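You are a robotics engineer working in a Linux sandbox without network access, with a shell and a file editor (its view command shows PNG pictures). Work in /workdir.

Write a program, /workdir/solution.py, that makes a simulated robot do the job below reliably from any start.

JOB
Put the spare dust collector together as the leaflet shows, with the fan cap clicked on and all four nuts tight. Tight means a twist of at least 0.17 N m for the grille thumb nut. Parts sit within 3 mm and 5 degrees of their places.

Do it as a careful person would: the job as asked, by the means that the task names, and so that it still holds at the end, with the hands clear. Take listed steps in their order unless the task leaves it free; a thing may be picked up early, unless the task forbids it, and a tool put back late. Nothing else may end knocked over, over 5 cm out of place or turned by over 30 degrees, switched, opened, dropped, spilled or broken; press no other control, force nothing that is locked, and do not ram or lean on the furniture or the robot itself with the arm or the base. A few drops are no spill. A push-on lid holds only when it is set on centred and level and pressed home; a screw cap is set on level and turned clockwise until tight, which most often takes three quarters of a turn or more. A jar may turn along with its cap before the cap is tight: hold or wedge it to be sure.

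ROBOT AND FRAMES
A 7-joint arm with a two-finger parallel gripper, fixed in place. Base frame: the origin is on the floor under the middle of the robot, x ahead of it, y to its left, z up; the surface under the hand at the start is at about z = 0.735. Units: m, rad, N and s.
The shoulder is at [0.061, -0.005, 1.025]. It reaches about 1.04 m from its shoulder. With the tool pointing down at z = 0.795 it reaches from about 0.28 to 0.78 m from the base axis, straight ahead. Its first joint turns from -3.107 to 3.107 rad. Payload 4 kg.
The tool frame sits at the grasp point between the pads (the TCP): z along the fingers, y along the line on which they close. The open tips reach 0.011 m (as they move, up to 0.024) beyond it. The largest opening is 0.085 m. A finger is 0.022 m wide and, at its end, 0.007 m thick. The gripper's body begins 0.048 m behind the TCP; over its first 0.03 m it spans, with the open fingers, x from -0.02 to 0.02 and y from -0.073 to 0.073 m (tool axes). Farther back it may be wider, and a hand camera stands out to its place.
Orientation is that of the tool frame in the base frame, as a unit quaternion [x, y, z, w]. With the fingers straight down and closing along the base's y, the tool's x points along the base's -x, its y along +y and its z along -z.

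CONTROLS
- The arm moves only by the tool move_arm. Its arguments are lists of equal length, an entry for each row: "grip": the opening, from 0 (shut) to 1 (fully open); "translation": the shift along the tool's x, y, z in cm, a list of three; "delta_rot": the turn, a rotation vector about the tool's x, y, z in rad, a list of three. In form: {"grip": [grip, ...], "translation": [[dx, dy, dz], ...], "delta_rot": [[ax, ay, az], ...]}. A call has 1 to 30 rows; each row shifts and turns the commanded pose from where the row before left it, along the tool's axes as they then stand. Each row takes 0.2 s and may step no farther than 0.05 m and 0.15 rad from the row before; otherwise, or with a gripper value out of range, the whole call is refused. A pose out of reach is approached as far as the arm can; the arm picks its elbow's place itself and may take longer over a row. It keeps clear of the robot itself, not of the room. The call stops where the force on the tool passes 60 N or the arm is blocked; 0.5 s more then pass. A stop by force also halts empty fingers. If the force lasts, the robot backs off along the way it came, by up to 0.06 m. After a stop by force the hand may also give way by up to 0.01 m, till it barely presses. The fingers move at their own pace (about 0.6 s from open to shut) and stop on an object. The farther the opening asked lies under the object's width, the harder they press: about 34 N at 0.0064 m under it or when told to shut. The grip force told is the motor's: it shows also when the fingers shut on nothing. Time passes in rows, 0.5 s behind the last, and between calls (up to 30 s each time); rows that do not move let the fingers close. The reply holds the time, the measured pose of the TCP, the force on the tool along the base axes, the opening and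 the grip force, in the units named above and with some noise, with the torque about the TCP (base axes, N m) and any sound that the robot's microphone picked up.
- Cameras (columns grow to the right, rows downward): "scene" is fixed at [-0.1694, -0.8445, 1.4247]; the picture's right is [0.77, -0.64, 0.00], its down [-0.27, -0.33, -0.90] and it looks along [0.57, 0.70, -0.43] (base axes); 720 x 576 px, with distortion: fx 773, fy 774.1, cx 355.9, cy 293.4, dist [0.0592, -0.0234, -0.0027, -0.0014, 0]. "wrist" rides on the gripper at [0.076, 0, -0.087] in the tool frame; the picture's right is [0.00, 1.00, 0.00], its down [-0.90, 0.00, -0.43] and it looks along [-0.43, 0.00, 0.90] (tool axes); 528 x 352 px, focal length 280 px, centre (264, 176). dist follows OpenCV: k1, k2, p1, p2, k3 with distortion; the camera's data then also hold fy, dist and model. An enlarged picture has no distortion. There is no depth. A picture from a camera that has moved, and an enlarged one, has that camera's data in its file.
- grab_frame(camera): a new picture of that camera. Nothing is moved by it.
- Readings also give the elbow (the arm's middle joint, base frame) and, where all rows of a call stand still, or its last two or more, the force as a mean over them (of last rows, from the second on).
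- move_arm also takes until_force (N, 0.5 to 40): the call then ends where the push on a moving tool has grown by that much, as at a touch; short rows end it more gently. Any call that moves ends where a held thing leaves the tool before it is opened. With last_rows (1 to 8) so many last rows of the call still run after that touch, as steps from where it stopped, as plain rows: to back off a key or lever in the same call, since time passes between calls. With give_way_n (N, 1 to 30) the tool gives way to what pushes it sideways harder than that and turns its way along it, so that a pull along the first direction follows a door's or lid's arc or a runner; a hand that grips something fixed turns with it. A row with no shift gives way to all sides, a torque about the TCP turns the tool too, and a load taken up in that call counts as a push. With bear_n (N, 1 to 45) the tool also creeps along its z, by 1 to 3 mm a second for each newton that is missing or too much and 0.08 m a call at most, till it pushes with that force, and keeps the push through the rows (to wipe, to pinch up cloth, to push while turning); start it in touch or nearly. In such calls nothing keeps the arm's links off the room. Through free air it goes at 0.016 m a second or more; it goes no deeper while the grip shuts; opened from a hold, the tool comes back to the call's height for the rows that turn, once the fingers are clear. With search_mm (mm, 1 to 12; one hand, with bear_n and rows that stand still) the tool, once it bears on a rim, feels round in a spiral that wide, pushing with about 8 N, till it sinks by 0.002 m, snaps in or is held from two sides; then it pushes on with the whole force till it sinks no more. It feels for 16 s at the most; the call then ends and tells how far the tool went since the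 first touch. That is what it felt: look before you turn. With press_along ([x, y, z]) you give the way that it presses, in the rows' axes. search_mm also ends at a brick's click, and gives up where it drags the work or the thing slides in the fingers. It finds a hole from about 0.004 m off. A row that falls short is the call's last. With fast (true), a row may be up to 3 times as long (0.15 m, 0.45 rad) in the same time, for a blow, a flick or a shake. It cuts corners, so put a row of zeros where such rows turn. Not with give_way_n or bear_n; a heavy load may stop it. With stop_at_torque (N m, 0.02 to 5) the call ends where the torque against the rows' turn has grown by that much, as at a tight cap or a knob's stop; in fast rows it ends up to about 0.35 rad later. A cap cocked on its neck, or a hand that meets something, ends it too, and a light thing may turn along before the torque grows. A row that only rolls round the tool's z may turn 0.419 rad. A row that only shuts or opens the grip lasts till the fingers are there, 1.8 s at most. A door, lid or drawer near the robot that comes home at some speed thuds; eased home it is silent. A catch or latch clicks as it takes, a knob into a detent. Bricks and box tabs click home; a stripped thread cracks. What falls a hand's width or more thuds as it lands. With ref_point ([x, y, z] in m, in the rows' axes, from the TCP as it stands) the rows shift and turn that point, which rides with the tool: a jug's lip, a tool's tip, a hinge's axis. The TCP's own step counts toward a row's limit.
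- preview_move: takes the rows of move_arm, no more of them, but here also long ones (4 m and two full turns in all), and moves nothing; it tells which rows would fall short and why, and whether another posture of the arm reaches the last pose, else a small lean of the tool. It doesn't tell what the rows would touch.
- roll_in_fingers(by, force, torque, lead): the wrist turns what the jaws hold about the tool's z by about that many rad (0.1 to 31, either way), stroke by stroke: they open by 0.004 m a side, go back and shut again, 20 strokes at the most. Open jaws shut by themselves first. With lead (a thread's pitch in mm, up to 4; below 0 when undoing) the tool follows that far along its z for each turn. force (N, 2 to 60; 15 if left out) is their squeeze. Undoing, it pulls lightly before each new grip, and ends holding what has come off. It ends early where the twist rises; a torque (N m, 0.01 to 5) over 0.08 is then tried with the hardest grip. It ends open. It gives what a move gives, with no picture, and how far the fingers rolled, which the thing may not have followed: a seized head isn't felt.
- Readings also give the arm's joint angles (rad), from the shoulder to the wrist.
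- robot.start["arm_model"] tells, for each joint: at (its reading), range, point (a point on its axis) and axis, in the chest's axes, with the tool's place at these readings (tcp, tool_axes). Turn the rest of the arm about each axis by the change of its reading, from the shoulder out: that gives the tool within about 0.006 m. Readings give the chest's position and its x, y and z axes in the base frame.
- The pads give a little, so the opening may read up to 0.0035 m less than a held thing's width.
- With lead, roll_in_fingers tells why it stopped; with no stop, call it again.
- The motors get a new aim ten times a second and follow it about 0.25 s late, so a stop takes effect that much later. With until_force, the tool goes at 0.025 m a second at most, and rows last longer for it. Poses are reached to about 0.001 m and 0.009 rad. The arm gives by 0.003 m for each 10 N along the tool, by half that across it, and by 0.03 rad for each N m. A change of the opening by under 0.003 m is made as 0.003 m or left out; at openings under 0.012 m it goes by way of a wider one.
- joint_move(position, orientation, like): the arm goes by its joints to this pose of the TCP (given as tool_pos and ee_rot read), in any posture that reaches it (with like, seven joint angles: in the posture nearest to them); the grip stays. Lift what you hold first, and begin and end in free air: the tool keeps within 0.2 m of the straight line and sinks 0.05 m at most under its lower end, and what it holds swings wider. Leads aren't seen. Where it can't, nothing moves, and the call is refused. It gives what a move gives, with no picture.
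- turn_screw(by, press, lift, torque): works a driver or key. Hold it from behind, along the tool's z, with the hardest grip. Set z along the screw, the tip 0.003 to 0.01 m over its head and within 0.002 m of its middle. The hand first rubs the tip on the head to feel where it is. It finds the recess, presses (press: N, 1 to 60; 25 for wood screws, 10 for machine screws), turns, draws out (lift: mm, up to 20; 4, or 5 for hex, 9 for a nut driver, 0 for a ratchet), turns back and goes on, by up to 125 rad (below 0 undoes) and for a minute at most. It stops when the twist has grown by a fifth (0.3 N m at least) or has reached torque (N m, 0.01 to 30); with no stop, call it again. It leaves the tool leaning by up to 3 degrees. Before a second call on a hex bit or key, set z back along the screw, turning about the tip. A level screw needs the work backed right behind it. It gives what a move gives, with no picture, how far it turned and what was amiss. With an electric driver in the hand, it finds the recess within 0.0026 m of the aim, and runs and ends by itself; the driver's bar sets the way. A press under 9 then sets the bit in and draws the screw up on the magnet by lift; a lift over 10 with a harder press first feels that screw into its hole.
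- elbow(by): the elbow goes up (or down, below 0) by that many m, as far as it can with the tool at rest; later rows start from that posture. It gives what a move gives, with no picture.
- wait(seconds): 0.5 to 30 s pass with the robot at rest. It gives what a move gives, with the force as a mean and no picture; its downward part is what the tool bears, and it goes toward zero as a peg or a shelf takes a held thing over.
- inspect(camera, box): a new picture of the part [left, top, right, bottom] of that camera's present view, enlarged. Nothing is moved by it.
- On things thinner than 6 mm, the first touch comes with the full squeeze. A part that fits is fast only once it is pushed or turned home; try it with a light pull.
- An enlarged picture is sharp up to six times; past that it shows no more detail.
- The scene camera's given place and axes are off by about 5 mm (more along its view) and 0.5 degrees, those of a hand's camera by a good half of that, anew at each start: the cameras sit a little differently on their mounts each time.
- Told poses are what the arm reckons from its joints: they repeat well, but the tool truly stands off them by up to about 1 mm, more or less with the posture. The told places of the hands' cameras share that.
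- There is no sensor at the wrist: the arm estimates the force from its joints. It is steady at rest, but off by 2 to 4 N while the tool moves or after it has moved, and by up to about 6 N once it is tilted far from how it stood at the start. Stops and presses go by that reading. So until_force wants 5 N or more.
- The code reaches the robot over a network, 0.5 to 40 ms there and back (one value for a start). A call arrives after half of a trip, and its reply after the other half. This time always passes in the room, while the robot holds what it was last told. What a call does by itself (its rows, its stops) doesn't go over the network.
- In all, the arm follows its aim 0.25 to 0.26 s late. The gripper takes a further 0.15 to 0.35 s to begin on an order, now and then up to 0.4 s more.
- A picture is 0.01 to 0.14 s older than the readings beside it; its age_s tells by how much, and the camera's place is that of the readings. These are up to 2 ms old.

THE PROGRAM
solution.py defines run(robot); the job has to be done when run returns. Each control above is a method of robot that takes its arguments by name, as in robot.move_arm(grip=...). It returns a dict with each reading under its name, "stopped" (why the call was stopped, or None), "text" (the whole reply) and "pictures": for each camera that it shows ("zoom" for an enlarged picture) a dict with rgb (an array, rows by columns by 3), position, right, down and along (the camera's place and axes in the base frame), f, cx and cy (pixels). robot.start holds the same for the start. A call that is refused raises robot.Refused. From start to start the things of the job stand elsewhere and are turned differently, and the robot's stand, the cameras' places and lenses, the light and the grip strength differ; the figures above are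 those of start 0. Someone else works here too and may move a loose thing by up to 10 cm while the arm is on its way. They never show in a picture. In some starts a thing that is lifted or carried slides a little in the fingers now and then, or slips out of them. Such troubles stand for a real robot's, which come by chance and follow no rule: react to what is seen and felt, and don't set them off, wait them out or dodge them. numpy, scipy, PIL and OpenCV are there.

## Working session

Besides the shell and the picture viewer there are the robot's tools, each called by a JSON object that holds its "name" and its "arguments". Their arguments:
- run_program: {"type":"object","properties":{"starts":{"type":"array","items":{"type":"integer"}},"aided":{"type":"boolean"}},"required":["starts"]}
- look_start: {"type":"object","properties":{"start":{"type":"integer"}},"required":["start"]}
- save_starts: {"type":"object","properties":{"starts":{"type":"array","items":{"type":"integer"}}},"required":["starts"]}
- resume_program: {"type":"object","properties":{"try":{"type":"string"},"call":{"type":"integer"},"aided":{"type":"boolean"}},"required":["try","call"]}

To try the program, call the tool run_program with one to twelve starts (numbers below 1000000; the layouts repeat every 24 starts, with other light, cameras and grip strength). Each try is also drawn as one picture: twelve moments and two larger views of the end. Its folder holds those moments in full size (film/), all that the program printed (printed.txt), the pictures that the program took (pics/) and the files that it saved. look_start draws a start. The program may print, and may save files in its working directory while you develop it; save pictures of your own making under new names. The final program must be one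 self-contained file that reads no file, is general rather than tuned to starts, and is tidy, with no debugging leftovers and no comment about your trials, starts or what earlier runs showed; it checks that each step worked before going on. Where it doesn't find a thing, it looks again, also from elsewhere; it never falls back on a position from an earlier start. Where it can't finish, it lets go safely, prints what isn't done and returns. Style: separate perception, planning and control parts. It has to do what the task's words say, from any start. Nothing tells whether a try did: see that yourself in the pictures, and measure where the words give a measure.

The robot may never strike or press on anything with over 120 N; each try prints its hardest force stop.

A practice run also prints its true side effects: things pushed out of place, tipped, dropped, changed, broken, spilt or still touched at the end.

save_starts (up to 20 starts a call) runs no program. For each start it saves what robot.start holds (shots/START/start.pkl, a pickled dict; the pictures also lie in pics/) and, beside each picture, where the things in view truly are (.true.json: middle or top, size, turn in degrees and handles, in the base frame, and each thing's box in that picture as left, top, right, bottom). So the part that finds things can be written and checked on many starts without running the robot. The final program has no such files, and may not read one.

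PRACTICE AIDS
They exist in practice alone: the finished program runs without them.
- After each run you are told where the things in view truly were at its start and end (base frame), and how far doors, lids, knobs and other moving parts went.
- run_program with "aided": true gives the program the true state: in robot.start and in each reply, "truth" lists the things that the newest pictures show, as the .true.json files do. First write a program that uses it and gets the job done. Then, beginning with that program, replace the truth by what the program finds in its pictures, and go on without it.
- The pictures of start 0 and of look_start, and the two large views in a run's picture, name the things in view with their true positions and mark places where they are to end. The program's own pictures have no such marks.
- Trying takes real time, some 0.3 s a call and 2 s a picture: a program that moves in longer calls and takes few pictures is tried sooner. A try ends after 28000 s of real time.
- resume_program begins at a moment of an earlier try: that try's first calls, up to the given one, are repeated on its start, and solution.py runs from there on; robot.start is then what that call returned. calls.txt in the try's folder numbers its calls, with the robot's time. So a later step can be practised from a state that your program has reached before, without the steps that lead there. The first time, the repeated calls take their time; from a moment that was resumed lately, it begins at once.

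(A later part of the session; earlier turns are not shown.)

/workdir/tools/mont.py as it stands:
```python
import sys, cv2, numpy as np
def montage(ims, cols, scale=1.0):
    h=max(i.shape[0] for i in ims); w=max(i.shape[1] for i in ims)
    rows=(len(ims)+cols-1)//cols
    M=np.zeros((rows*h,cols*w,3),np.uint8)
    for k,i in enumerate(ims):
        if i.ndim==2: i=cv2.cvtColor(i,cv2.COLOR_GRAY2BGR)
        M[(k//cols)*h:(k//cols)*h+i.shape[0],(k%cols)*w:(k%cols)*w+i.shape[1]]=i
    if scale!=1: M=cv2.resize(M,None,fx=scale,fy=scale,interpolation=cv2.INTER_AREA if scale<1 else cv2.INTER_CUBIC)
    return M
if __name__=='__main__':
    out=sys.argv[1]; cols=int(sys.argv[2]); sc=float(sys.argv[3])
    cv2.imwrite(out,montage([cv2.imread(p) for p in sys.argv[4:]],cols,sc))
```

```bash
cd /workdir; cat src/a_head.py src/b_shapes.py src/c_models.py
```

```text
"""Assembles the spare dust collector in the order of its leaflet.

Sections: geometry, part models, perception, planning, control, the job.
Lengths are in metres unless they are multiplied by MM; angles are in radians.
"""
import contextlib
import itertools
import math

import cv2
import numpy as np
from scipy.optimize import least_squares
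from scipy.spatial.transform import Rotation

MM = 0.001
UP = np.array([0.0, 0.0, 1.0])
TABLE = 0.735


# =============================================================================
# Geometry
# =============================================================================

def turn(vector):
    """Rotation matrix of a rotation vector."""
    return cv2.Rodrigues(np.asarray(vector, float))[0]


def turn_of(matrix):
    """Rotation vector of a rotation matrix."""
    return Rotation.from_matrix(matrix).as_rotvec()


def yawed(angle):
    return turn([0.0, 0.0, angle])


def unit(vectors):
    vectors = np.asarray(vectors, float)
    return vectors / np.maximum(np.linalg.norm(vectors, axis=-1, keepdims=True), 1e-12)


def norm(vector):
    return math.hypot(*vector)


def wrap(angle, period=2 * math.pi):
    return (angle + period / 2) % period - period / 2


def turn_between(a, b):
    """The smallest rotation that takes direction a to direction b."""
    axis = np.cross(a, b)
    if norm(axis) < 1e-9 and np.dot(a, b) < 0:
        return turn(math.pi * unit(np.cross(a, [0.6, 0.8, 0.0])))
    return turn(unit(axis) * math.atan2(norm(axis), np.dot(a, b)))


class Pose:
    """A rigid placement: rotation R and position p."""

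    def __init__(self, p=(0.0, 0.0, 0.0), R=None):
        self.p = np.array(p, float)
        self.R = np.eye(3) if R is None else np.array(R, float)

    @staticmethod
    def flat(x, y, z, yaw=0.0):
        return Pose((x, y, z), yawed(yaw))

    def __matmul__(self, other):
        return Pose(self.p + self.R @ other.p, self.R @ other.R)

    def __call__(self, points):
        return np.asarray(points) @ self.R.T + self.p

    def inverse(self):
        return Pose(-self.R.T @ self.p, self.R.T)

    def shifted(self, shift):
        return Pose(self.p + shift, self.R)

    def raised(self, height):
        return self.shifted(height * UP)

    def turned(self, vector, about=None):
        """Turned by a rotation vector about a point, both in the outer frame."""
        about = self.p if about is None else np.asarray(about)
        rotation = turn(vector)
        return Pose(about + rotation @ (self.p - about), rotation @ self.R)

    def toward(self, other, share):
        return Pose(self.p + share * (other.p - self.p),
                    self.R @ turn(share * turn_of(self.R.T @ other.R)))

    @property
    def yaw(self):
        return math.atan2(self.R[1, 0] - self.R[0, 1], self.R[0, 0] + self.R[1, 1])

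    @property
    def tilt(self):
        return math.acos(min(1.0, max(-1.0, self.R[2, 2])))


# =============================================================================
# Part models
# =============================================================================

CORNERS = ((1, 1), (-1, 1), (-1, -1), (1, -1))


class Block:
    """An upright prism on a rounded rectangle, solid or with a bore (sizes in mm).

    `edges` names the edges that show in pictures: T top, t top of the bore, B bottom, U bottom
    from below only, b bottom of the bore, S upright outline. `fillet` rounds the top edge and
    `foot` the bottom edge.
    """

    def __init__(self, half, radius, heights, at=(0, 0), bore=None, edges="TtBbS", fillet=0.0,
                 foot=0.0, lobes=None, place=None):
        self.half = np.broadcast_to(np.array(half, float), 2) * MM
        self.radius = radius * MM
        self.low, self.high = heights[0] * MM, heights[1] * MM
        self.bore = None if bore is None else (
            np.broadcast_to(np.array(bore[0], float), 2) * MM, bore[1] * MM)
        self.edges, self.fillet, self.foot, self.lobes = edges, fillet * MM, foot * MM, lobes
        self.place = place or Pose((at[0] * MM, at[1] * MM, 0.0))

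    @staticmethod
    def disc(radius, heights, at=(0, 0), bore=None, **options):
        return Block(radius, radius, heights, at, bore and (bore, bore), **options)

    @staticmethod
    def outline(half, radius, step):
        """Points and outward normals round a rounded rectangle."""
        points, normals = [], []
        for k, sign in enumerate(CORNERS):
            centre = (half - radius) * sign
            count = int(round(radius * math.pi / 2 / step + 0.25))
            if half.max() - radius < 1e-5:
                count = max(count, 5)
            angles = (k + (np.arange(count) + 0.5) / max(count, 1)) * math.pi / 2
            arc = np.c_[np.cos(angles), np.sin(angles)]
            points.append(centre + radius * arc)
            normals.append(arc)
            out = np.array([(0, 1), (-1, 0), (0, -1), (1, 0)][k], float)
            length = 2 * (half - radius)[k % 2]
            count = int(round(length / step))
            run = (np.arange(count) + 0.5)[:, None] / max(count, 1) * length
            points.append(centre + radius * out + run * np.array([-out[1], out[0]]))
            normals.append(np.tile(out, (count, 1)))
        return np.vstack(points), np.vstack(normals)

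    def rim(self, step):
        if self.lobes is None:
            return self.outline(self.half, self.radius, step)
        count, depth = self.lobes[0], self.lobes[1] * MM
        angles = np.arange(6 * count) * math.pi / (3 * count)
        radial = np.c_[np.cos(angles), np.sin(angles)]
        reach = self.radius - depth * (1 - np.cos(count * angles)) / 2
        slope = depth * count * np.sin(count * angles) / 2 / reach
        return radial * reach[:, None], unit(radial + slope[:, None] * radial[:, ::-1] * (-1, 1))

    def samples(self, eye, step):
        """Edge points as seen from `eye`: rows of point and tangent."""
        eye = self.place.inverse()(eye)
        rows = []

        def ring(points, normals, height, face=UP, fillet=0.0):
            point = np.c_[points, np.full(len(points), height)]
            out = np.c_[normals, np.zeros(len(points))]
            tangent = np.cross(UP, out)
            point -= fillet * (out + face)
            side = unit(np.cross(tangent, point - eye))
            side *= np.sign((side * (out + face)).sum(1))[:, None]
            outline = (side @ face > -0.05) & ((side * out).sum(1) > -0.05)
            rows.append(np.hstack([point + fillet * side, tangent])[outline | (fillet == 0)])

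        below = eye[2] < self.low
        if "T" in self.edges:
            ring(*self.rim(step), self.high, UP, self.fillet)
        if "B" in self.edges or ("U" in self.edges and below):
            ring(*self.rim(step), self.low, -UP, self.foot)
        if self.bore is not None and ("b" if below else "t") in self.edges:
            ring(*self.outline(*self.bore, step), self.low if below else self.high)
        if "S" in self.edges:
            low, top = self.low + self.foot, self.high - self.fillet
            count = max(2, int(round((top - low) / step)))
            heights = low + (np.arange(count) + 0.5) / count * (top - low)
            radius = self.radius - (0 if self.lobes is None else 0.15 * self.lobes[1] * MM)
            for sign in CORNERS:
                centre = (self.half - self.radius) * sign
                away = eye[:2] - centre
                if norm(away) < max(radius * 1.05, 0.12 * abs(eye[2] - top)):
                    continue
                for side in (-1, 1):
                    angle = math.atan2(away[1], away[0]) + side * math.acos(radius / norm(away))
                    out = np.array([math.cos(angle), math.sin(angle)])
                    if (out * sign).min() >= 0:
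                        line = np.tile(np.r_[centre + radius * out, 0, UP], (count, 1))
                        line[:, 2] = heights
                        rows.append(line)
        rows = np.vstack(rows) if rows else np.zeros((0, 6))
        return np.hstack([self.place(rows[:, :3]), rows[:, 3:] @ self.place.R.T])

    @staticmethod
    def depth(points, half, radius):
        """Signed distance of plane points from a rounded rectangle."""
        q = np.abs(points) - (half - radius)
        outside = np.hypot(np.maximum(q[..., 0], 0), np.maximum(q[..., 1], 0))
        return outside + np.minimum(np.maximum(q[..., 0], q[..., 1]), 0) - radius

    def distance(self, points):
        """Signed distance of points from the block."""
        points = self.place.inverse()(points)
        side = self.depth(points[:, :2], self.half, self.radius)
        if self.bore is not None:
            side = np.maximum(side, -self.depth(points[:, :2], *self.bore))
        upright = np.maximum(points[:, 2] - self.high, self.low - points[:, 2])
        outside = np.hypot(np.maximum(side, 0), np.maximum(upright, 0))
        return outside + np.minimum(np.maximum(side, upright), 0)

    def skin(self, step=5 * MM):
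        """Points on the block's upright faces."""
        rim = self.rim(step)[0]
        heights = np.linspace(self.low, self.high, 1 + int((self.high - self.low) / step + 0.9))
        return self.place(np.vstack([np.c_[rim, np.full(len(rim), z)] for z in heights]))

    def hides(self, points, eye, margin):
        """Which points lie behind the block; a margin grows it (or shrinks it, below 0)."""
        local = self.place.inverse()
        points, eye = local(points), local(eye)
        if margin < 0:
            margin -= 0.3 * self.fillet
        high = np.r_[self.half, self.high] + margin
        low = np.r_[-self.half, self.low] - margin
        ray = eye - points
        ray[np.abs(ray) < 1e-9] = 1e-9
        a, b = (low - points) / ray, (high - points) / ray
        enter = np.maximum(np.minimum(a, b).max(1), 0)
        leave = np.minimum(np.maximum(a, b).min(1), 1)
        hidden = enter < leave
        index = np.flatnonzero(hidden)
        if len(index):
            shares = enter[index, None] + (leave - enter)[index, None] * np.linspace(0.002, 0.998, 14)
            path = points[index, None, :2] + shares[..., None] * ray[index, None, :2]
            if self.lobes is not None and margin < 0:
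                margin -= self.lobes[1] * MM
            inside = self.depth(path, self.half, self.radius) < margin
            if self.bore is not None:
                inside &= self.depth(path, *self.bore) > -margin
            hidden[index] = inside.any(1)
        return hidden


class Blade(Block):
    """A flat blade that widens along its x from a root to a tip with rounded corners."""

    def __init__(self, root, tip, radius, thickness, place):
        super().__init__((tip[0], tip[1] + 1), 0, (-thickness / 2, thickness / 2), edges="TB",
                         place=place)
        self.root, self.tip = np.array(root) * MM, np.array(tip) * MM
        self.corner = radius * MM
        self.flank = unit([self.root[1] - self.tip[1], self.tip[0] - self.root[0]])

    def rim(self, step):
        along = np.array([self.flank[1], -self.flank[0]])
        centre_x = self.tip[0] - self.corner
        start = self.root - self.corner * self.flank
        centre = start + along * (centre_x - start[0]) / along[0]
        angles = np.array([0.25, 0.5, 0.75]) * math.atan2(self.flank[1], self.flank[0])
        arc = np.c_[np.cos(angles), np.sin(angles)]
        shares = np.linspace(0.1, 1, max(3, int(0.02 / step)))[:, None]
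        points = np.vstack([start + shares * (centre - start) + self.corner * self.flank,
                            centre + self.corner * arc,
                            [(self.tip[0], centre[1] * share) for share in (0.25, 0.75)]])
        normals = np.vstack([np.tile(self.flank, (len(shares), 1)), arc, [(1, 0), (1, 0)]])
        return np.vstack([points, points * (1, -1)]), np.vstack([normals, normals * (1, -1)])

    def depth(self, points, half, radius):
        folded = np.stack([points[..., 0], np.abs(points[..., 1])], -1)
        flank, end = (folded - self.root) @ self.flank, folded[..., 0] - self.tip[0]
        corner = 0.62 * (flank + end) + 0.3 * self.corner
        return np.maximum.reduce([flank, end, corner, self.root[0] - folded[..., 0]])


STUDS = [(61 * a, 61 * b) for a, b in CORNERS]

# Ways in which a part can lie, as rotation vectors (x, y).
UPRIGHT, FLIPPED = (0.0, 0.0), (math.pi, 0.0)
ON_EDGE, ON_SIDE, ON_SHAFT = (math.pi / 2, 0.0), (0.0, math.pi / 2), (2.2, 0.0)


class Kind:
    """A kind of part: its blocks (origin in the middle of its underside) and how to tell it.

    `period` is the turn about its axis that maps it onto itself (0 for a round part), `face`
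    the height of the edges by which it is spotted from above, and `tones` names the tone
    that it has at some points of its top. `falls` lists the other ways in which it can lie,
    `body` is the tone that it shows then, and `hollows` tell its underside from its top.
    """

    def __init__(self, name, count, period, face, blocks, falls=(), body=None, hollows=(), **tones):
        self.name, self.count, self.period, self.blocks = name, count, period, blocks
        self.tilts, self.body, self.hollows = (UPRIGHT, *falls), body, hollows
        self.face = face * MM
        self.tones = {tone: np.array(points) * MM for tone, points in tones.items()}
        corners = np.vstack([block.place(np.array([
            (a * block.half[0], b * block.half[1], height)
            for a, b in CORNERS for height in (block.low, block.high)])) for block in blocks])
        self.half = np.abs(corners[:, :2]).max(0)
        self.height = corners[:, 2].max()
        self.middle = np.array([0.0, 0.0, self.height / 2])
        self.step = min(3.5 * MM, max(0.9 * MM, max(2 * self.half.max(), self.height) / 40))
        self.skin = np.vstack([block.skin() for block in blocks])
        self.radius = float(np.hypot(self.skin[:, 0], self.skin[:, 1]).max())
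        self.wide = self.radius > 80 * MM
        centre = np.array([0.0, 0.0, blocks[0].high / 2])
        self.core = centre + 0.7 * (blocks[0].skin() - centre)

    def hides(self, points, eye, margin):
        hidden = np.zeros(len(points), bool)
        for block in self.blocks:
            hidden |= block.hides(points, eye, margin)
        return hidden

    def visible_edges(self, eye):
        rows = np.vstack([block.samples(eye, self.step) for block in self.blocks])
        lifted = rows[:, :3] + 0.3 * MM * unit(eye - rows[:, :3])
        return rows[~self.hides(lifted, eye, -0.12 * MM)]

    def distance(self, points):
        return np.min([block.distance(points) for block in self.blocks], axis=0)

    def lying(self, tilt):
        """The part turned by a rotation vector (x, y), resting on z = 0, its middle over the origin."""
        pose = Pose(R=turn([*tilt, 0.0]))
        return pose.shifted(-np.r_[pose(self.middle)[:2], pose(self.skin)[:, 2].min() * any(tilt)])

    def alike(self, pose, most=24):
        """The poses in which the part fills the same room as in this one."""
        count = min(most, round(2 * math.pi / self.period)) if self.period else most
        return [pose @ Pose(R=yawed(2 * math.pi * k / count)) for k in range(count)]

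    def nearest_like(self, pose, yaw):
        return min(self.alike(pose), key=lambda like: abs(wrap(like.yaw - yaw)))

    def upturned(self, pose):
        """The pose with top and underside swapped that has most nearly the same outline."""
        widest = self.skin[np.hypot(*self.skin[:, :2].T) > 0.8 * self.radius, 2]
        return pose @ Pose((0, 0, widest.min() + widest.max()), turn([*FLIPPED, 0]))

    def steady(self, pose):
        """The pose, told as its like that is nearest to a way of lying, and that way."""
        return min(((like, self.lying(tilt)) for like in self.alike(pose) for tilt in self.tilts),
                   key=lambda pair: round((pair[0] @ pair[1].inverse()).tilt, 6))


def circle(radius, height, count=8):
    return [(radius * math.cos(angle), radius * math.sin(angle), height)
            for angle in (np.arange(count) + 0.5) * 2 * math.pi / count]


def hole(x):
    """Points in a round hollow, points round it, and the share of their light under which it shows."""
    return (*(np.array(circle(radius, 0, 12)) + (x, 0, 0) for radius in (2.2, 6.5)), 0.82)


def gap(side):
    """The same for the hollow between a filter's last pleat and its wall."""
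    return (*(np.array([(x, side * y, 0) for x in (-10, 0, 10) for y in rows])
              for rows in ((44.5, 45, 45.5), range(30, 43))), 0.58)


HOUSING = Kind("housing", 1, math.pi / 2, 60.5, [
    Block(80, 12.5, (4, 60.5), bore=(76.5, 9.2)),
    Block(78, 10.5, (0, 11.6), edges=""),
    Block(78, 10.5, (11.5, 11.6), bore=(76.5, 9.2), edges="t"),
    Block(24.5, 5, (11.6, 19), bore=(20.5, 3.4), edges="TtB"),
    *[Block.disc(3, (11.6, 98.9), at, edges="TS", fillet=1.2) for at in STUDS]])

MOTOR = Kind("motor", 1, math.pi / 2, 19.6, [
    Block(19.95, 5.1, (0, 19.4), fillet=0.8, foot=0.8),
    Block.disc(14, (19.4, 19.8), edges="T"),
    Block.disc(4, (19.8, 42.4), edges="TS", fillet=1.2)],
    (ON_EDGE, ON_SHAFT), "dark", dark=circle(20, 19.4, 4))

FAN = Kind("fan wheel", 1, 2 * math.pi / 7, 6, [
    Block.disc(12.9, (0, 17), bore=4.35, edges="TtUb"),
    *[Blade((12, 4.15), (47.8, 12.5), 4.5, 1.6,
            Pose((0, 0, 5.2 * MM), yawed(k * 2 * math.pi / 7) @ turn([0.29, 0, 0])))
      for k in range(7)]], (FLIPPED,), "red", red=circle(9, 17))

CAP = Kind("fan cap", 1, 0, 9.6, [Block.disc(9.43, (0, 9.9), fillet=1, foot=1)],
           (FLIPPED, ON_EDGE), "dark", [hole(0)], dark=circle(5.5, 9.9))

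SLEEVE = Kind("spacer sleeve", 4, 0, 49.8, [Block.disc(7.96, (0.3, 49.8), bore=3.6)], (ON_EDGE,),
              light=circle(5.8, 49.8), dark=circle(1, 49.8))

FRAME = Kind("filter frame", 1, math.pi, 22.2, [
    Block(80, 12.5, (0.3, 22.1), bore=(76.9, 9.5)),
    Block(78, 10.5, (0, 5), edges=""),
    Block(78, 10.5, (4.9, 5), bore=(76.9, 9.5), edges="t"),
    Block((2.05, 30), 1, (5, 21.7), edges="T"),
    *[Block.disc(7.55, (5, 23), at, bore=3.45, edges="TtS") for at in STUDS],
    *[Block((23.6, 51.6), 3.1, (5, 10), (x, 0), bore=((20.5, 48.5), 1), edges="Tt")
      for x in (-36, 36)],
    *[Block((17, 14), 1, (4.9, 5), (x, y), bore=((15.85, 12.85), 0.5), edges="t")
      for x in (-36, 36) for y in (-31, 0, 31)]])

FILTER = Kind("filter", 2, math.pi, 16.8, [
    Block((19.95, 47.9), 1.9, (0.1, 16.8), bore=((18, 46.1), 0.5)),
    Block((18.5, 46.5), 0.5, (0, 15), edges="")], (FLIPPED, ON_SIDE, ON_EDGE), "teal", [gap(-1), gap(1)],
    teal=[(x, y, 16.8) for x in (-19, 19) for y in range(-40, 41, 10)])

GRILLE = Kind("grille", 1, 2 * math.pi, 3, [
    Block(80, 12.7, (0, 3), edges="T"),
    Block.disc(6.85, (3, 18), fillet=1),
    *[Block.disc(2.9, (3, 13.7), (x, 62), fillet=1) for x in (-26, 26)],
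    *[Block.disc(5, (2.9, 3), at, bore=3.35, edges="t") for at in STUDS],
    *[Block((20, 3), 1, (2.9, 3), (x, y), bore=((18.4, 1.95), 1.9), edges="t")
      for x in (-36, 36) for y in range(-45, 37, 9)]],
    dark=[(x, -45, 3) for x in (-46, -36, -26, 26, 36, 46)],
    light=[(x, 45, 3) for x in (-46, -36, -26, 26, 36, 46)])

NUT = Kind("thumb nut", 4, math.pi / 6, 13.9, [
    Block.disc(12.52, (0.1, 13.9), bore=3.38, lobes=(12, 0.97))], (ON_EDGE,), "dark", dark=circle(8, 13.9))

REST = Kind("wrist rest", 1, math.pi, 22, [Block((42, 15), 9.3, (0, 24), fillet=3.5, foot=3.5)],
            (FLIPPED, ON_EDGE, ON_SIDE), "red", [hole(-26), hole(26)],
            red=[(x, y, 24) for x in (-30, 0, 30) for y in (-7, 7)])

KINDS = (HOUSING, FRAME, GRILLE, FAN, REST, FILTER, MOTOR, NUT, SLEEVE, CAP)

OPENING = 85.1 * MM
PAD_HALF_WIDTH = 11 * MM
CAMERA = Pose((76.3 * MM, 0.1 * MM, -85.8 * MM),
              np.array([[0, 1, 0], [-0.90268, 0, -0.43031], [-0.43031, 0, 0.90268]]).T)


def tip_reach(width):
    """How far the fingertips lie beyond the TCP at an opening."""
    return math.sqrt((57.5 * MM) ** 2 - (width / 2 - 5.7 * MM) ** 2) - 33.3 * MM


def finger_blocks(width):
    """Pads, fingers and links in the tool frame."""
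    tip, gap = tip_reach(width) / MM, width / 2 / MM
    sizes = ((11, 0, 7.5, tip - 38, tip), (8, 7, 13.5, tip - 38, tip - 14),
             (19.5, 1, 15, tip - 70, tip - 38), (13.5, 1, 32, tip - 70, tip - 39))
    return [Block((half, (outer - inner) / 2), 0, (low, high), (0, side * (gap + (inner + outer) / 2)))
            for half, inner, outer, low, high in sizes for side in (-1, 1)]


HAND_BODY = [Block((20, 70), 5, (-95, -52)), Block((38, 43), 30, (-140, -78)),
             Block.disc(47, (-310, -140)), Block((42, 48), 10, (-172, -136), (42, 0)),
             Block((21, 18), 3, (-122, -78), (83, 0))]
```

```bash
cd /workdir; cat src/d_fit.py src/e_part.py src/g_reach.py src/k_arm.py
```

```text
# =============================================================================
# Perception
# =============================================================================

DIRECTIONS = 8


def sample(image, pixels):
    """Bilinear values of an image at an array of (column, row) points."""
    pixels = np.asarray(pixels, np.float32)
    grid = pixels.reshape(len(pixels), -1, 2)
    values = cv2.remap(image, grid, None, cv2.INTER_LINEAR, borderMode=cv2.BORDER_REPLICATE)
    return values.reshape(pixels.shape[:-1] + image.shape[2:])


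def gradients(image, blur):
    smooth = cv2.GaussianBlur(image, (0, 0), blur)
    return (cv2.Scharr(smooth, cv2.CV_32F, 1, 0, scale=1 / 32),
            cv2.Scharr(smooth, cv2.CV_32F, 0, 1, scale=1 / 32))


def direction_bins(normals):
    angles = np.arctan2(normals[..., 1], normals[..., 0])
    return np.round(angles / math.pi * DIRECTIONS).astype(int) % DIRECTIONS


def edge_distances(gx, gy, floor):
    """For each direction, the distance of every pixel from the nearest edge that faces that way."""
    xx, yy, xy = (gx * gx).mean(2), (gy * gy).mean(2), (gx * gy).mean(2)
    angle = 0.5 * np.arctan2(2 * xy, xx - yy)
    strength = np.sqrt(xx + yy) * 16
    edges = cv2.Canny((strength * np.cos(angle)).astype(np.int16),
                      (strength * np.sin(angle)).astype(np.int16),
                      16 * floor, 26 * floor, L2gradient=True) > 0
    maps = []
    for k in range(DIRECTIONS):
        facing = np.abs(wrap(angle - k * math.pi / DIRECTIONS, math.pi)) < math.pi / DIRECTIONS
        maps.append(cv2.distanceTransform((~(edges & facing)).astype(np.uint8), cv2.DIST_L2, 3))
    return np.minimum(maps, 99.0)


def camera_pose(picture):
    axes = np.array([picture["right"], picture["down"], picture["along"]]).T
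    return Pose(picture["position"], Rotation.from_matrix(axes).as_matrix())


class View:
    """An enlarged picture of the hand camera, with the tool pose and opening it was taken at.

    `seat` is the told place of the camera on the tool and `mount` its true offset from there.
    """

    def __init__(self, picture, mount, width, seat=CAMERA):
        self.image = np.asarray(picture["rgb"], np.float32)
        self.size = np.array(self.image.shape[1::-1])
        self.f = picture["f"]
        self.centre = np.array([picture["cx"], picture["cy"]]) - 0.5
        self.told = camera_pose(picture)
        self.camera = self.told @ mount
        self.tool = self.told @ seat.inverse()
        self.fingers = finger_blocks(width)
        self.gx, self.gy = gradients(self.image, 0.8)
        grain = float(np.percentile(np.sqrt((self.gx ** 2 + self.gy ** 2).mean(2)), 30))
        self.floor = min(max(1.6, 3.0 * grain), 4.5)
        self.distances = edge_distances(self.gx, self.gy, self.floor)
        self.white = float(np.percentile(self.image.mean(2), 92))

    def project(self, points):
        local = self.camera.inverse()(points)
        return self.centre + self.f * local[..., :2] / np.maximum(local[..., 2:], 1e-3)

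    def rays(self, pixels):
        local = (np.asarray(pixels) - self.centre) / self.f
        return unit(np.concatenate([local, np.ones_like(local[..., :1])], -1)) @ self.camera.R.T

    def colours(self, points):
        return sample(self.image, self.project(points))

    def shows(self, points, others=(), border=3):
        """Which points lie in the picture, clear of the fingers and of the other parts."""
        pixels = self.project(points)
        seen = ((pixels > border) & (pixels < self.size - 1 - border)).all(1)
        local = self.tool.inverse()
        for block in self.fingers:
            seen &= ~block.hides(local(points), local(self.camera.p), 1.0 * MM)
        for kind, pose in others:
            local = pose.inverse()
            lifted = points + 1.5 * MM * unit(self.camera.p - points)
            seen &= ~kind.hides(local(lifted), local(self.camera.p), 0.4 * MM)
        return seen

    def motion(self, points, about):
        """Pixel motion of points for each shift along, and turn about, the base axes (n, 2, 6)."""
        local = self.camera.inverse()(points)
        slope = np.zeros((len(points), 2, 3))
        slope[:, 0, 0] = slope[:, 1, 1] = 1
        slope[:, :, 2] = -local[:, :2] / local[:, 2:]
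        slope = slope * (self.f / local[:, 2])[:, None, None] @ self.camera.R.T
        return np.concatenate([slope, np.cross((points - about)[:, None], slope)], axis=2)

    def nearest_edges(self, pixels, normals, reach):
        """Offset along each normal to the best edge within reach, and whether there is one."""
        steps = np.arange(-math.ceil(reach) - 1, math.ceil(reach) + 1.1, 0.5)
        line = pixels[:, None] + steps[None, :, None] * normals[:, None]
        tangents = normals[:, ::-1] * (-1, 1)
        gx, gy = (np.mean([sample(g, line + k * tangents[:, None]) for k in (-1.2, 0, 1.2)], axis=0)
                  for g in (self.gx, self.gy))
        nx, ny = normals[:, 0, None, None], normals[:, 1, None, None]
        across = np.sqrt(((gx * nx + gy * ny) ** 2).mean(2))
        along = np.sqrt(((gy * nx - gx * ny) ** 2).mean(2))
        middle = across[:, 1:-1]
        peak = ((middle >= across[:, 2:]) & (middle > across[:, :-2]) & (middle > self.floor)
                & (along[:, 1:-1] < 0.6 * middle))
        merit = peak * np.sqrt(np.minimum(middle, 25)) * np.exp(-(steps[1:-1] / reach) ** 2 * 1.5)
        best, rows = merit.argmax(1) + 1, np.arange(len(pixels))
        before, here, after = (across[rows, best + k] for k in (-1, 0, 1))
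        offsets = steps[best] + 0.25 * (before - after) / np.minimum(before - 2 * here + after, -1e-6)
        found = (merit.max(1) > 0) & (np.abs(offsets) <= reach)
        return np.where(found, offsets, 0.0), found


def spread(shift, angles, axes=None):
    """Covariance of a pose from deviations (mm and degrees) along the given axes."""
    deviations = np.r_[np.broadcast_to(shift, 3) * MM, np.radians(np.broadcast_to(angles, 3))]
    frame = np.kron(np.eye(2), np.eye(3) if axes is None else axes)
    return frame @ np.diag(deviations ** 2) @ frame.T


def nudged(kind, pose, change):
    """The pose after a shift and a turn about the part's middle."""
    return pose.turned(change[3:], pose(kind.middle)).shifted(change[:3])


def change_between(kind, start, end):
    return np.r_[end(kind.middle) - start(kind.middle), turn_of(end.R @ start.R.T)]


class Match:
    """A model laid on one picture: its pose, how much of it was found and how firmly."""

    def __init__(self, pose, support=0.0, share=0.0, information=None, covariance=None):
        self.pose, self.support, self.share = pose, support, share
        self.information, self.covariance = information, covariance


def model_edges(kind, pose, view, others):
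    """Edge points of a model that the view should show, their pixels, normals and share of all."""
    rows = kind.visible_edges(pose.inverse()(view.camera.p))
    points = pose(rows[:, :3])
    pixels = view.project(points)
    tangents = view.project(points + 1e-4 * rows[:, 3:6] @ pose.R.T) - pixels
    seen = view.shows(points, others) if len(points) else np.zeros(0, bool)
    normals = unit(tangents[:, ::-1] * (-1, 1))
    return points[seen], pixels[seen], normals[seen], seen.sum() / max(len(seen), 1)


def coarse_change(view, pixels, normals, motion, covariance):
    """The change of pose, within the covariance, that best lays the points on the picture's edges."""
    random = np.random.default_rng(0)
    chosen = random.permutation(len(pixels))[:220]
    pixels, bins = pixels[chosen], direction_bins(normals[chosen])
    root = np.linalg.cholesky(covariance + 1e-14 * np.eye(6))
    motion = motion[chosen] @ root
    extent = math.sqrt((motion ** 2).sum((1, 2)).mean())
    if extent < 1.5:
        return np.zeros(6)
    motion = motion.reshape(-1, 6).astype(np.float32)
    trials, scale = random.normal(size=(2500, 6)) * 1.2, 1.0
    trials[0] = 0
    while True:
        tolerance = max(1.5, 0.3 * scale * extent)
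        moved = (trials.astype(np.float32) @ motion.T).reshape(len(trials), -1, 2) + pixels + 0.5
        columns = np.clip(moved[..., 0].astype(int), 0, view.size[0] - 1)
        rows = np.clip(moved[..., 1].astype(int), 0, view.size[1] - 1)
        merit = np.maximum(0, 1 - view.distances[bins, rows, columns] / (1.5 * tolerance)).mean(1)
        best = trials[np.argsort(0.002 * (trials ** 2).sum(1) - merit)[:25]]
        if scale * extent < 2.0:
            return root @ best[0]
        scale *= 0.5
        trials = np.repeat(best, 32, axis=0) + random.normal(size=(800, 6)) * scale * 0.7
        trials[:25] = best


def match(kind, view, guess, covariance, others=()):
    """Lay a model on a picture, starting from a guess of the given covariance."""
    pose = guess
    points, pixels, normals, share = model_edges(kind, pose, view, others)
    if len(points) < 12:
        return Match(guess)
    pose = nudged(kind, pose, coarse_change(
        view, pixels, normals, view.motion(points, pose(kind.middle)), covariance))
    prior = np.linalg.inv(covariance + 1e-14 * np.eye(6))
    pixel_size = norm(pose(kind.middle) - view.camera.p) / view.f
    noise = math.hypot(0.3, 0.05 * MM / pixel_size)
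    for reach in (9, 6, 4):
        points, pixels, normals, share = model_edges(kind, pose, view, others)
        if len(points) < 12:
            return Match(guess)
        local = pose.inverse()(points)
        for _ in range(3):
            points = pose(local)
            offsets, found = view.nearest_edges(view.project(points), normals, reach * noise + 0.5)
            slope = np.einsum("ni,nij->nj", normals, view.motion(points, pose(kind.middle)))
            weights = found / (1 + (offsets / (0.4 * reach * noise)) ** 2)
            weights *= min(1.0, 30 / len(points)) / noise ** 2
            information = slope.T @ (slope * weights[:, None])
            pull = slope.T @ (offsets * weights) - prior @ change_between(kind, guess, pose)
            pose = nudged(kind, pose, np.linalg.solve(information + prior, pull))
    support = float((found & (np.abs(offsets) < 3 * noise)).mean())
    return Match(pose, support, share, information, np.linalg.inv(information + prior))


class Part:
    """A part with its estimated pose and the covariance of that estimate."""

    def __init__(self, kind, pose, covariance):
        self.kind, self.pose, self.covariance = kind, pose, covariance
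        self.fitted = False

    @property
    def middle(self):
        return self.pose(self.kind.middle)

    @property
    def fallen(self):
        return self.pose.tilt > (0.8 if self.kind.wide else 0.3)

    def carry(self, motion):
        frame = np.kron(np.eye(2), motion.R)
        self.pose, self.covariance = motion @ self.pose, frame @ self.covariance @ frame.T

    def noise(self, found, view):
        """Covariance of a match, with what a single picture gets wrong about depth and tilt."""
        ray = self.middle - view.camera.p
        size = max(self.kind.radius, self.kind.height / 4)
        depth = math.hypot(0.25, 0.08 * norm(ray) / size)
        return found.covariance + spread((0.15, 0.15, depth), math.hypot(0.1, 0.015 / size),
                                         turn_between(UP, unit(ray)))

    def surprise(self, found, view):
        """How many deviations a match lies from the estimate."""
        change = change_between(self.kind, self.pose, found.pose)
        return math.sqrt(change @ np.linalg.solve(self.covariance + self.noise(found, view), change))

    def fuse(self, found, view):
        gain = self.covariance @ np.linalg.inv(self.covariance + self.noise(found, view))
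        self.pose = nudged(self.kind, self.pose, gain @ change_between(self.kind, self.pose, found.pose))
        self.covariance = (np.eye(6) - gain) @ self.covariance
        self.covariance = (self.covariance + self.covariance.T) / 2


def calibrate(housing, sightings):
    """The camera's offset on its mount and the housing's pose, from views and their matches."""
    seen = [(view.told, view.camera.inverse() @ found.pose,
             np.linalg.cholesky(np.linalg.inv(found.covariance + spread(0.25, 0.04))).T)
            for view, found in sightings]

    def poses(values):
        return Pose(values[:3], turn(values[3:6])), nudged(HOUSING, housing, values[6:])

    def residuals(values):
        mount, pose = poses(values)
        misfits = [weight @ change_between(HOUSING, pose, told @ mount @ local)
                   for told, local, weight in seen]
        return np.r_[np.concatenate(misfits), values[:3] / (4 * MM), values[3:6] / 0.006,
                     (pose.p[2] - TABLE) / (0.4 * MM), pose.R[:2, 2] / 0.002]

    return poses(least_squares(residuals, np.zeros(12), x_scale=1e-3, loss="soft_l1", f_scale=2).x)


# =============================================================================
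# Planning
# =============================================================================

TOOL_DOWN = np.diag([-1.0, 1.0, -1.0])
SPIN_LIMIT = 2.65


class Reach:
    """What the arm can reach with its elbow up, from the arm model.

    The tool's orientation is told by its lean (a level rotation vector) and its spin, which is
    0 with the camera on the far side and is bounded by the last joint.
    """

    def __init__(self, start):
        model, chest = start["arm_model"], Pose(start["chest position"], np.array(start["chest axes"]).T)
        points, axes = chest(model["point"]), unit(np.array(model["axis"]) @ chest.R.T)
        self.shoulder = np.r_[points[0, :2], points[1, 2]]
        self.upper = abs((points[3] - points[1]) @ axes[2])
        self.fore = abs((points[5] - points[3]) @ axes[4])
        self.hand = abs((chest(model["tcp"]) - points[5]) @ axes[6])
        self.longest = self.upper + self.fore - 22 * MM

    def wrist(self, tool):
        return tool.p - self.hand * tool.R[:, 2] - self.shoulder

    def bearing(self, point):
        return math.atan2(point[1] - self.shoulder[1], point[0] - self.shoulder[0])

    def radius(self, point):
        return norm(np.asarray(point)[:2] - self.shoulder[:2])

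    def point(self, bearing, radius, z):
        return np.r_[self.shoulder[:2] + radius * yawed(bearing)[:2, 0], z]

    def joints(self, tool):
        wrist = self.wrist(tool)
        span = min(norm(wrist), self.upper + self.fore)
        elbow = math.acos(np.clip(
            (span ** 2 - self.upper ** 2 - self.fore ** 2) / (2 * self.upper * self.fore), -1, 1))
        base = math.atan2(wrist[1], wrist[0])
        lift = (math.atan2(norm(wrist[:2]), wrist[2])
                - math.atan2(self.fore * math.sin(elbow), self.upper + self.fore * math.cos(elbow)))
        rest = (yawed(base) @ turn([0, lift + elbow, 0])).T @ tool.R @ yawed(math.pi)
        twist = math.atan2(rest[1, 2], rest[0, 2])
        bend = math.acos(np.clip(rest[2, 2], -1, 1))
        roll = math.atan2(rest[2, 1], -rest[2, 0])
        return np.array([base, lift, 0.0, elbow, -twist, bend, -roll])

    def allows(self, tool):
        if not 0.27 < norm(self.wrist(tool)) <= self.longest:
            return False
        spin = self.lean_and_spin(tool)[1]
        if abs(spin) > SPIN_LIMIT:
            return False
        _, lift, _, _, twist, bend, roll = self.joints(tool)
        return (lift > 0.25 and 0.15 < bend < 1.95 and abs(twist) < 1.45
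                and abs(roll) < SPIN_LIMIT and abs(roll - spin) < 2)

    def swivel(self, tool, elbow):
        """How far the elbow has swung out from its highest place: the angle and the height lost."""
        axis, arm = unit(self.wrist(tool)), elbow - self.shoulder
        out, top = arm - axis * (arm @ axis), unit(UP - axis * axis[2])
        return math.acos(np.clip(unit(out) @ top, -1, 1)), (norm(out) - out @ top) * top[2]

    def strain(self, tool):
        """A small cost for a spin near its limit."""
        return 0.02 * self.lean_and_spin(tool)[1] ** 2

    def lean_and_spin(self, tool):
        x, y, z = tool.R[:, 2]
        lean = np.array([y, -x, 0.0]) * math.atan2(math.hypot(x, y), -z) / max(math.hypot(x, y), 1e-9)
        upright = Pose(R=turn(-lean) @ tool.R @ TOOL_DOWN)
        return lean, wrap(upright.yaw - self.bearing(tool.p) + math.pi)

    def orientation(self, point, lean, spin):
        return turn(lean) @ yawed(self.bearing(point) + spin - math.pi) @ TOOL_DOWN

    def upright(self, point, spin):
        return Pose(point, self.orientation(point, np.zeros(3), spin))

    def outward_lean(self, point, angle):
        return yawed(self.bearing(point)) @ np.array([0.0, -angle, 0.0])

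    def drawn_in(self, tool):
        """The pose, shifted toward the base as far as it is out of reach."""
        wrist = self.wrist(tool)
        room = math.sqrt(max((self.longest + 5 * MM) ** 2 - wrist[2] ** 2, 0.01))
        return tool.shifted(np.r_[unit(wrist[:2]) * min(0.0, room - norm(wrist[:2])), 0.0])


# =============================================================================
# Control
# =============================================================================

class Setback(Exception):
    """A step went wrong in a way that trying it anew may mend."""


class Arm:
    """Moves the tool along poses of the base frame and keeps the latest readings."""

    def __init__(self, robot, scene):
        self.robot, self.scene = robot, scene
        self.reach = Reach(robot.start)
        self.lens = robot.start["pictures"]["wrist"]
        self.seat, self.mount, self.pictures = CAMERA, Pose(), 0
        self.opening, self.snapped = OPENING, False
        self.read(robot.start)
        self.aim = self.pose

    def call(self, name, **arguments):
        try:
            return getattr(self.robot, name)(**arguments)
        except self.robot.Refused as refusal:
            raise Setback(f"the robot refused a call ({refusal})") from refusal

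    def read(self, reply):
        self.text = reply["text"]
        self.pose = Pose(reply["tool_pos"], Rotation.from_quat(reply["ee_rot"]).as_matrix())
        self.joints, self.elbow = np.array(reply["joint angles"]), np.array(reply["elbow"])
        self.width, self.squeeze = reply["width"], reply["finger_force"]
        self.force = np.array(reply.get("mean force", reply["wrist_force"]))
        self.stopped = reply.get("stopped") or ("out of reach" if "out of reach" in self.text else "")
        self.snapped |= any(line.startswith("heard") and ("snap" in line or "click" in line)
                            for line in self.text.splitlines())

    def rows(self, poses, free=True, **options):
        """One call that runs through the poses. Returns whether it ran to its end."""
        shifts, turns, last = [], [], self.aim
        for pose in poses:
            shifts.append((last.R.T @ (pose.p - last.p) * 100).tolist())
            turns.append(turn_of(last.R.T @ pose.R).tolist())
            last = pose
        grip = float(np.clip(self.opening / OPENING, 0, 1))
        self.read(self.call("move_arm", grip=[grip] * len(poses), translation=shifts,
                            delta_rot=turns, **options))
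        if self.stopped or "bear_n" in options:
            self.aim = self.pose
        elif options or not free or last is self.aim:
            self.aim = last
        else:
            # Rows add to a commanded pose that is never told: keep the record of it from drifting.
            self.aim = last.toward(self.pose, 0.25 if norm(self.pose.p - last.p) < 1.5 * MM else 0.85)
        return not self.stopped

    def follow(self, corners, step=30 * MM, swing=0.13, **options):
        """Go through the poses in rows of at most that step and swing."""
        poses, last = [], self.aim
        for corner in corners:
            count = max(1, math.ceil(norm(corner.p - last.p) / step - 1e-6),
                        math.ceil(norm(turn_of(last.R.T @ corner.R)) / swing - 1e-6))
            poses += [last.toward(corner, (k + 1) / count) for k in range(count)]
            last = corner
        return all(self.rows(poses[k:k + 30], **options) for k in range(0, len(poses), 30))

    def travel(self, tool, height=TRAVEL_HEIGHT + 30 * MM, load=None):
        """Go to a pose by way of a height for the TCP."""
        for _ in range(2):
            if min(self.joints[1], self.joints[5]) < 0 and load is None:
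                self.unwind()
            if self.follow(route(self.scene, self.reach, self.aim, tool, height, load), 48 * MM, 0.148):
                return self.raise_elbow()
            if self.stopped != "out of reach":
                break
            self.unwind()
        raise Setback("the arm was stopped on its way")

    def raise_elbow(self):
        """Bring the elbow, which strays as the tool turns, back up where it is clear of the room."""
        angle, height = self.reach.swivel(self.pose, self.elbow)
        if angle > 0.55:
            self.order("elbow", by=float(np.clip(height, 0.02, 0.3)))

    def unwind(self):
        """Rise well over the table and take the plain posture, elbow up, that the plans count on."""
        if self.pose.p[2] < TABLE + 0.24:
            self.follow([self.reach.drawn_in(self.aim.raised(rise))
                         for rise in np.linspace(0, TABLE + 0.24 - self.aim.p[2], 5)[1:]])
        for side, radius in itertools.product((0.0, 0.3, -0.3), (0.5, 0.6)):
            point = self.reach.point(self.reach.bearing(self.pose.p) + side, radius, TABLE + 0.32)
            tool = self.reach.upright(point, math.copysign(1.5, self.joints[6]))
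            with contextlib.suppress(Setback):
                return self.order("joint_move", position=tool.p.tolist(),
                                  orientation=Rotation.from_matrix(tool.R).as_quat().tolist(),
                                  like=self.reach.joints(tool).tolist())
            self.raise_elbow()
        raise Setback("the arm finds no way to its working posture")

    def rest(self, rows=2, **options):
        return self.rows([self.aim] * rows, **options)

    def set_opening(self, opening):
        self.opening = min(max(opening, 0.0), OPENING)
        self.rest(1)

    def order(self, name, **arguments):
        """One of the robot's own routines, after which the tool is held where it stands."""
        self.read(self.call(name, **arguments))
        self.aim = self.pose

    def picture(self, points=None, margin=0.0):
        """An enlarged picture that holds the points, or the widest one clear of the fingers."""
        size = np.array(self.lens["rgb"].shape[1::-1])
        middle, width = size * (0.5, 0.32), 0.636 * size[0]
        if points is not None:
            local = (self.pose @ self.seat @ self.mount).inverse()(points)
            scale = self.lens["f"] / np.maximum(local[:, 2:], 0.02)
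            pixels = (self.lens["cx"], self.lens["cy"]) + scale * local[:, :2]
            low = np.clip((pixels - margin * scale).min(0), 0, size)
            high = np.clip((pixels + margin * scale).max(0), 0, size)
            middle, width = (low + high) / 2, max(((high - low) / size).max(), 1 / 6) * size[0]
        extent = size * min(6 * math.ceil(width / 6), size[0]) // size[0]
        corner = np.clip(middle - extent / 2, 0, size - extent).astype(int)
        box = np.r_[corner, corner + extent].tolist()
        picture = self.call("inspect", camera="wrist", box=box)["pictures"]["zoom"]
        self.pictures += 1
        self.seat = self.seat.toward(self.pose.inverse() @ camera_pose(picture), 1 / (self.pictures + 2))
        return View(picture, self.mount, self.width, self.seat)
```

```bash
cd /workdir; ls runs/037_start394 | grep -v '^[mv][0-9]' | head -30; ls runs/037_start394/pics 2>/dev/null | head -3; ls view | tail -30; cat tools/t_rim.py; cat tools/dev.py; cat tools/ed.py; cat tools/log.sh; du -sh runs; df -h /workdir
```

```text
calls.txt
film.png
lik005.pkl
lik176.pkl
lik194.pkl
lik212.pkl
lik230.pkl
lik248.pkl
lik271.pkl
lik290.pkl
loc170.pkl
loc188.pkl
loc206.pkl
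loc224.pkl
loc242.pkl
loc265.pkl
loc284.pkl
log.txt
printed.txt
scene.pkl
solution.py
a.png
close.png
flipcmp.png
m.png
m2.png
maps.png
pleat.png
s.png
s28a.png
s28b.png
top.png
top2.png
exec(open('/workdir/tools/dev.py').read())
run='runs/037_start394'; ns=[n for n in view_numbers(run) if 168<n<182]; print(ns)
st=pickle.load(open('shots/9/start.pkl','rb')); reach=Reach(st)
sc=Scene()
for n in ns[1:4]: sc.ground.add(load_view(run,n))
cap=Part(CAP,Pose.flat(0.5150,0.330,TABLE,float(sys.argv[1])),spread(1,1)); sc.parts=[cap]
r,c=sc.ground.cells(cap.middle); im=sc.ground.map[r-25:r+25,c-25:c+25]
im=cv2.cvtColor(cv2.resize((255-np.minimum(im,2)*100).astype(np.uint8),None,fx=10,fy=10,interpolation=0),cv2.COLOR_GRAY2BGR)
rows=[]
for cost,g,_ in level_moves(CAP):
    tool=cap.pose@g.tool
    if reach.allows(tool): rows.append((cost+taking_cost(sc,cap,g),cost,g,tool))
rows.sort(key=lambda r:r[0])
for t,cost,g,tool in rows[:8]: print('%.2f %.2f'%(t,cost),'pitch %.0f'%math.degrees(g.pitch),'dir %.0f'%(math.degrees(math.atan2(tool.R[1,1],tool.R[0,1]))%180),(tool.p-cap.middle)[:2]*1000)
for p in footprints(rows[0][3],rows[0][2].opening): cv2.circle(im,tuple((((p[:2]-sc.ground.CORNER)/0.002-(c-25,r-25)+0.5)*10).astype(int)),2,(0,0,255),-1)
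cv2.imwrite('view/top.png',im)
import sys,pickle,json,os,glob,time
sys.path.insert(0,'/workdir/tools')
from mont import montage
for f in sorted(glob.glob('/workdir/src/[a-y]_*.py')): exec(compile(open(f).read(),f,'exec'))
np.set_printoptions(suppress=True,linewidth=200,precision=2)
TK={'dust collector housing':HOUSING,'fan motor':MOTOR,'fan wheel':FAN,'fan cap':CAP,'wrist rest':REST,'pleated filter':FILTER,'grille thumb nut':NUT,'spacer sleeve':SLEEVE,'filter frame':FRAME,'slotted grille':GRILLE}
def tpose(t): return Pose.flat(t['centre'][0],t['centre'][1],t['foot_top_z'][0] if t['tilt']<1 else t['centre'][2]-0.009,np.radians(t['yaw']))
def draw(view,items,scale=2,others=()):
    im=cv2.resize(view.image[...,::-1].astype(np.uint8),None,fx=scale,fy=scale,interpolation=cv2.INTER_CUBIC)
    for kind,pose in items:
        P,px,n,sh=model_edges(kind,pose,view,others)
        if len(P)==0: continue
        off,f=view.nearest_edges(px,n,2.0)
        for p,g,o in zip(px,f,off): cv2.circle(im,tuple(np.round((p+0.5)*scale*8-4).astype(int)),9,(0,200,0) if g and abs(o)<1.2 else (0,0,255),-1,cv2.LINE_AA,3)
    return im
from PIL import Image
def load_view(run,n):
    d=pickle.load(open(f'{run}/v{n:03d}.pkl','rb')); pic=dict(d['pic']); pic['rgb']=np.array(Image.open(sorted(glob.glob(f'{run}/pics/*_zoom.png'),key=lambda f:int(os.path.basename(f).split('_')[0]))[view_numbers(run).index(n)]).convert('RGB'))
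    v=View(pic,Pose(*d['mount']),d['width'],Pose(*d['seat'])); v.n=n; v.truth=d.get('truth'); return v
def view_numbers(run): return sorted(int(os.path.basename(f)[1:-4]) for f in glob.glob(f'{run}/v*.pkl'))
def sub(path, old, new, count=1):
    s=open(path).read()
    assert old in s, (path, old[:70])
    open(path,'w').write(s.replace(old,new,count))
def between(path, start, end, new):
    s=open(path).read(); a=s.index(start); b=s.index(end,a) if end else len(s)
    open(path,'w').write(s[:a]+new+s[b:])
#!/bin/bash
# usage: log.sh run from to
sed -n "${2:-1},${3:-9999}p" /workdir/runs/$1/log.txt | sed 's/the force on the tool changed by as much as was asked; the commanded pose now lies on the row.s line, as far along as the tool got/FORCE/; s/ r[0-9]* / /; s/  */ /g; s/\[ /[/g; s/ \]/]/g' | cut -c1-${4:-190}
1.1G	runs
Filesystem      Size  Used Avail Use% Mounted on
/dev/vda        252G  2.8G   79G   4% /
```

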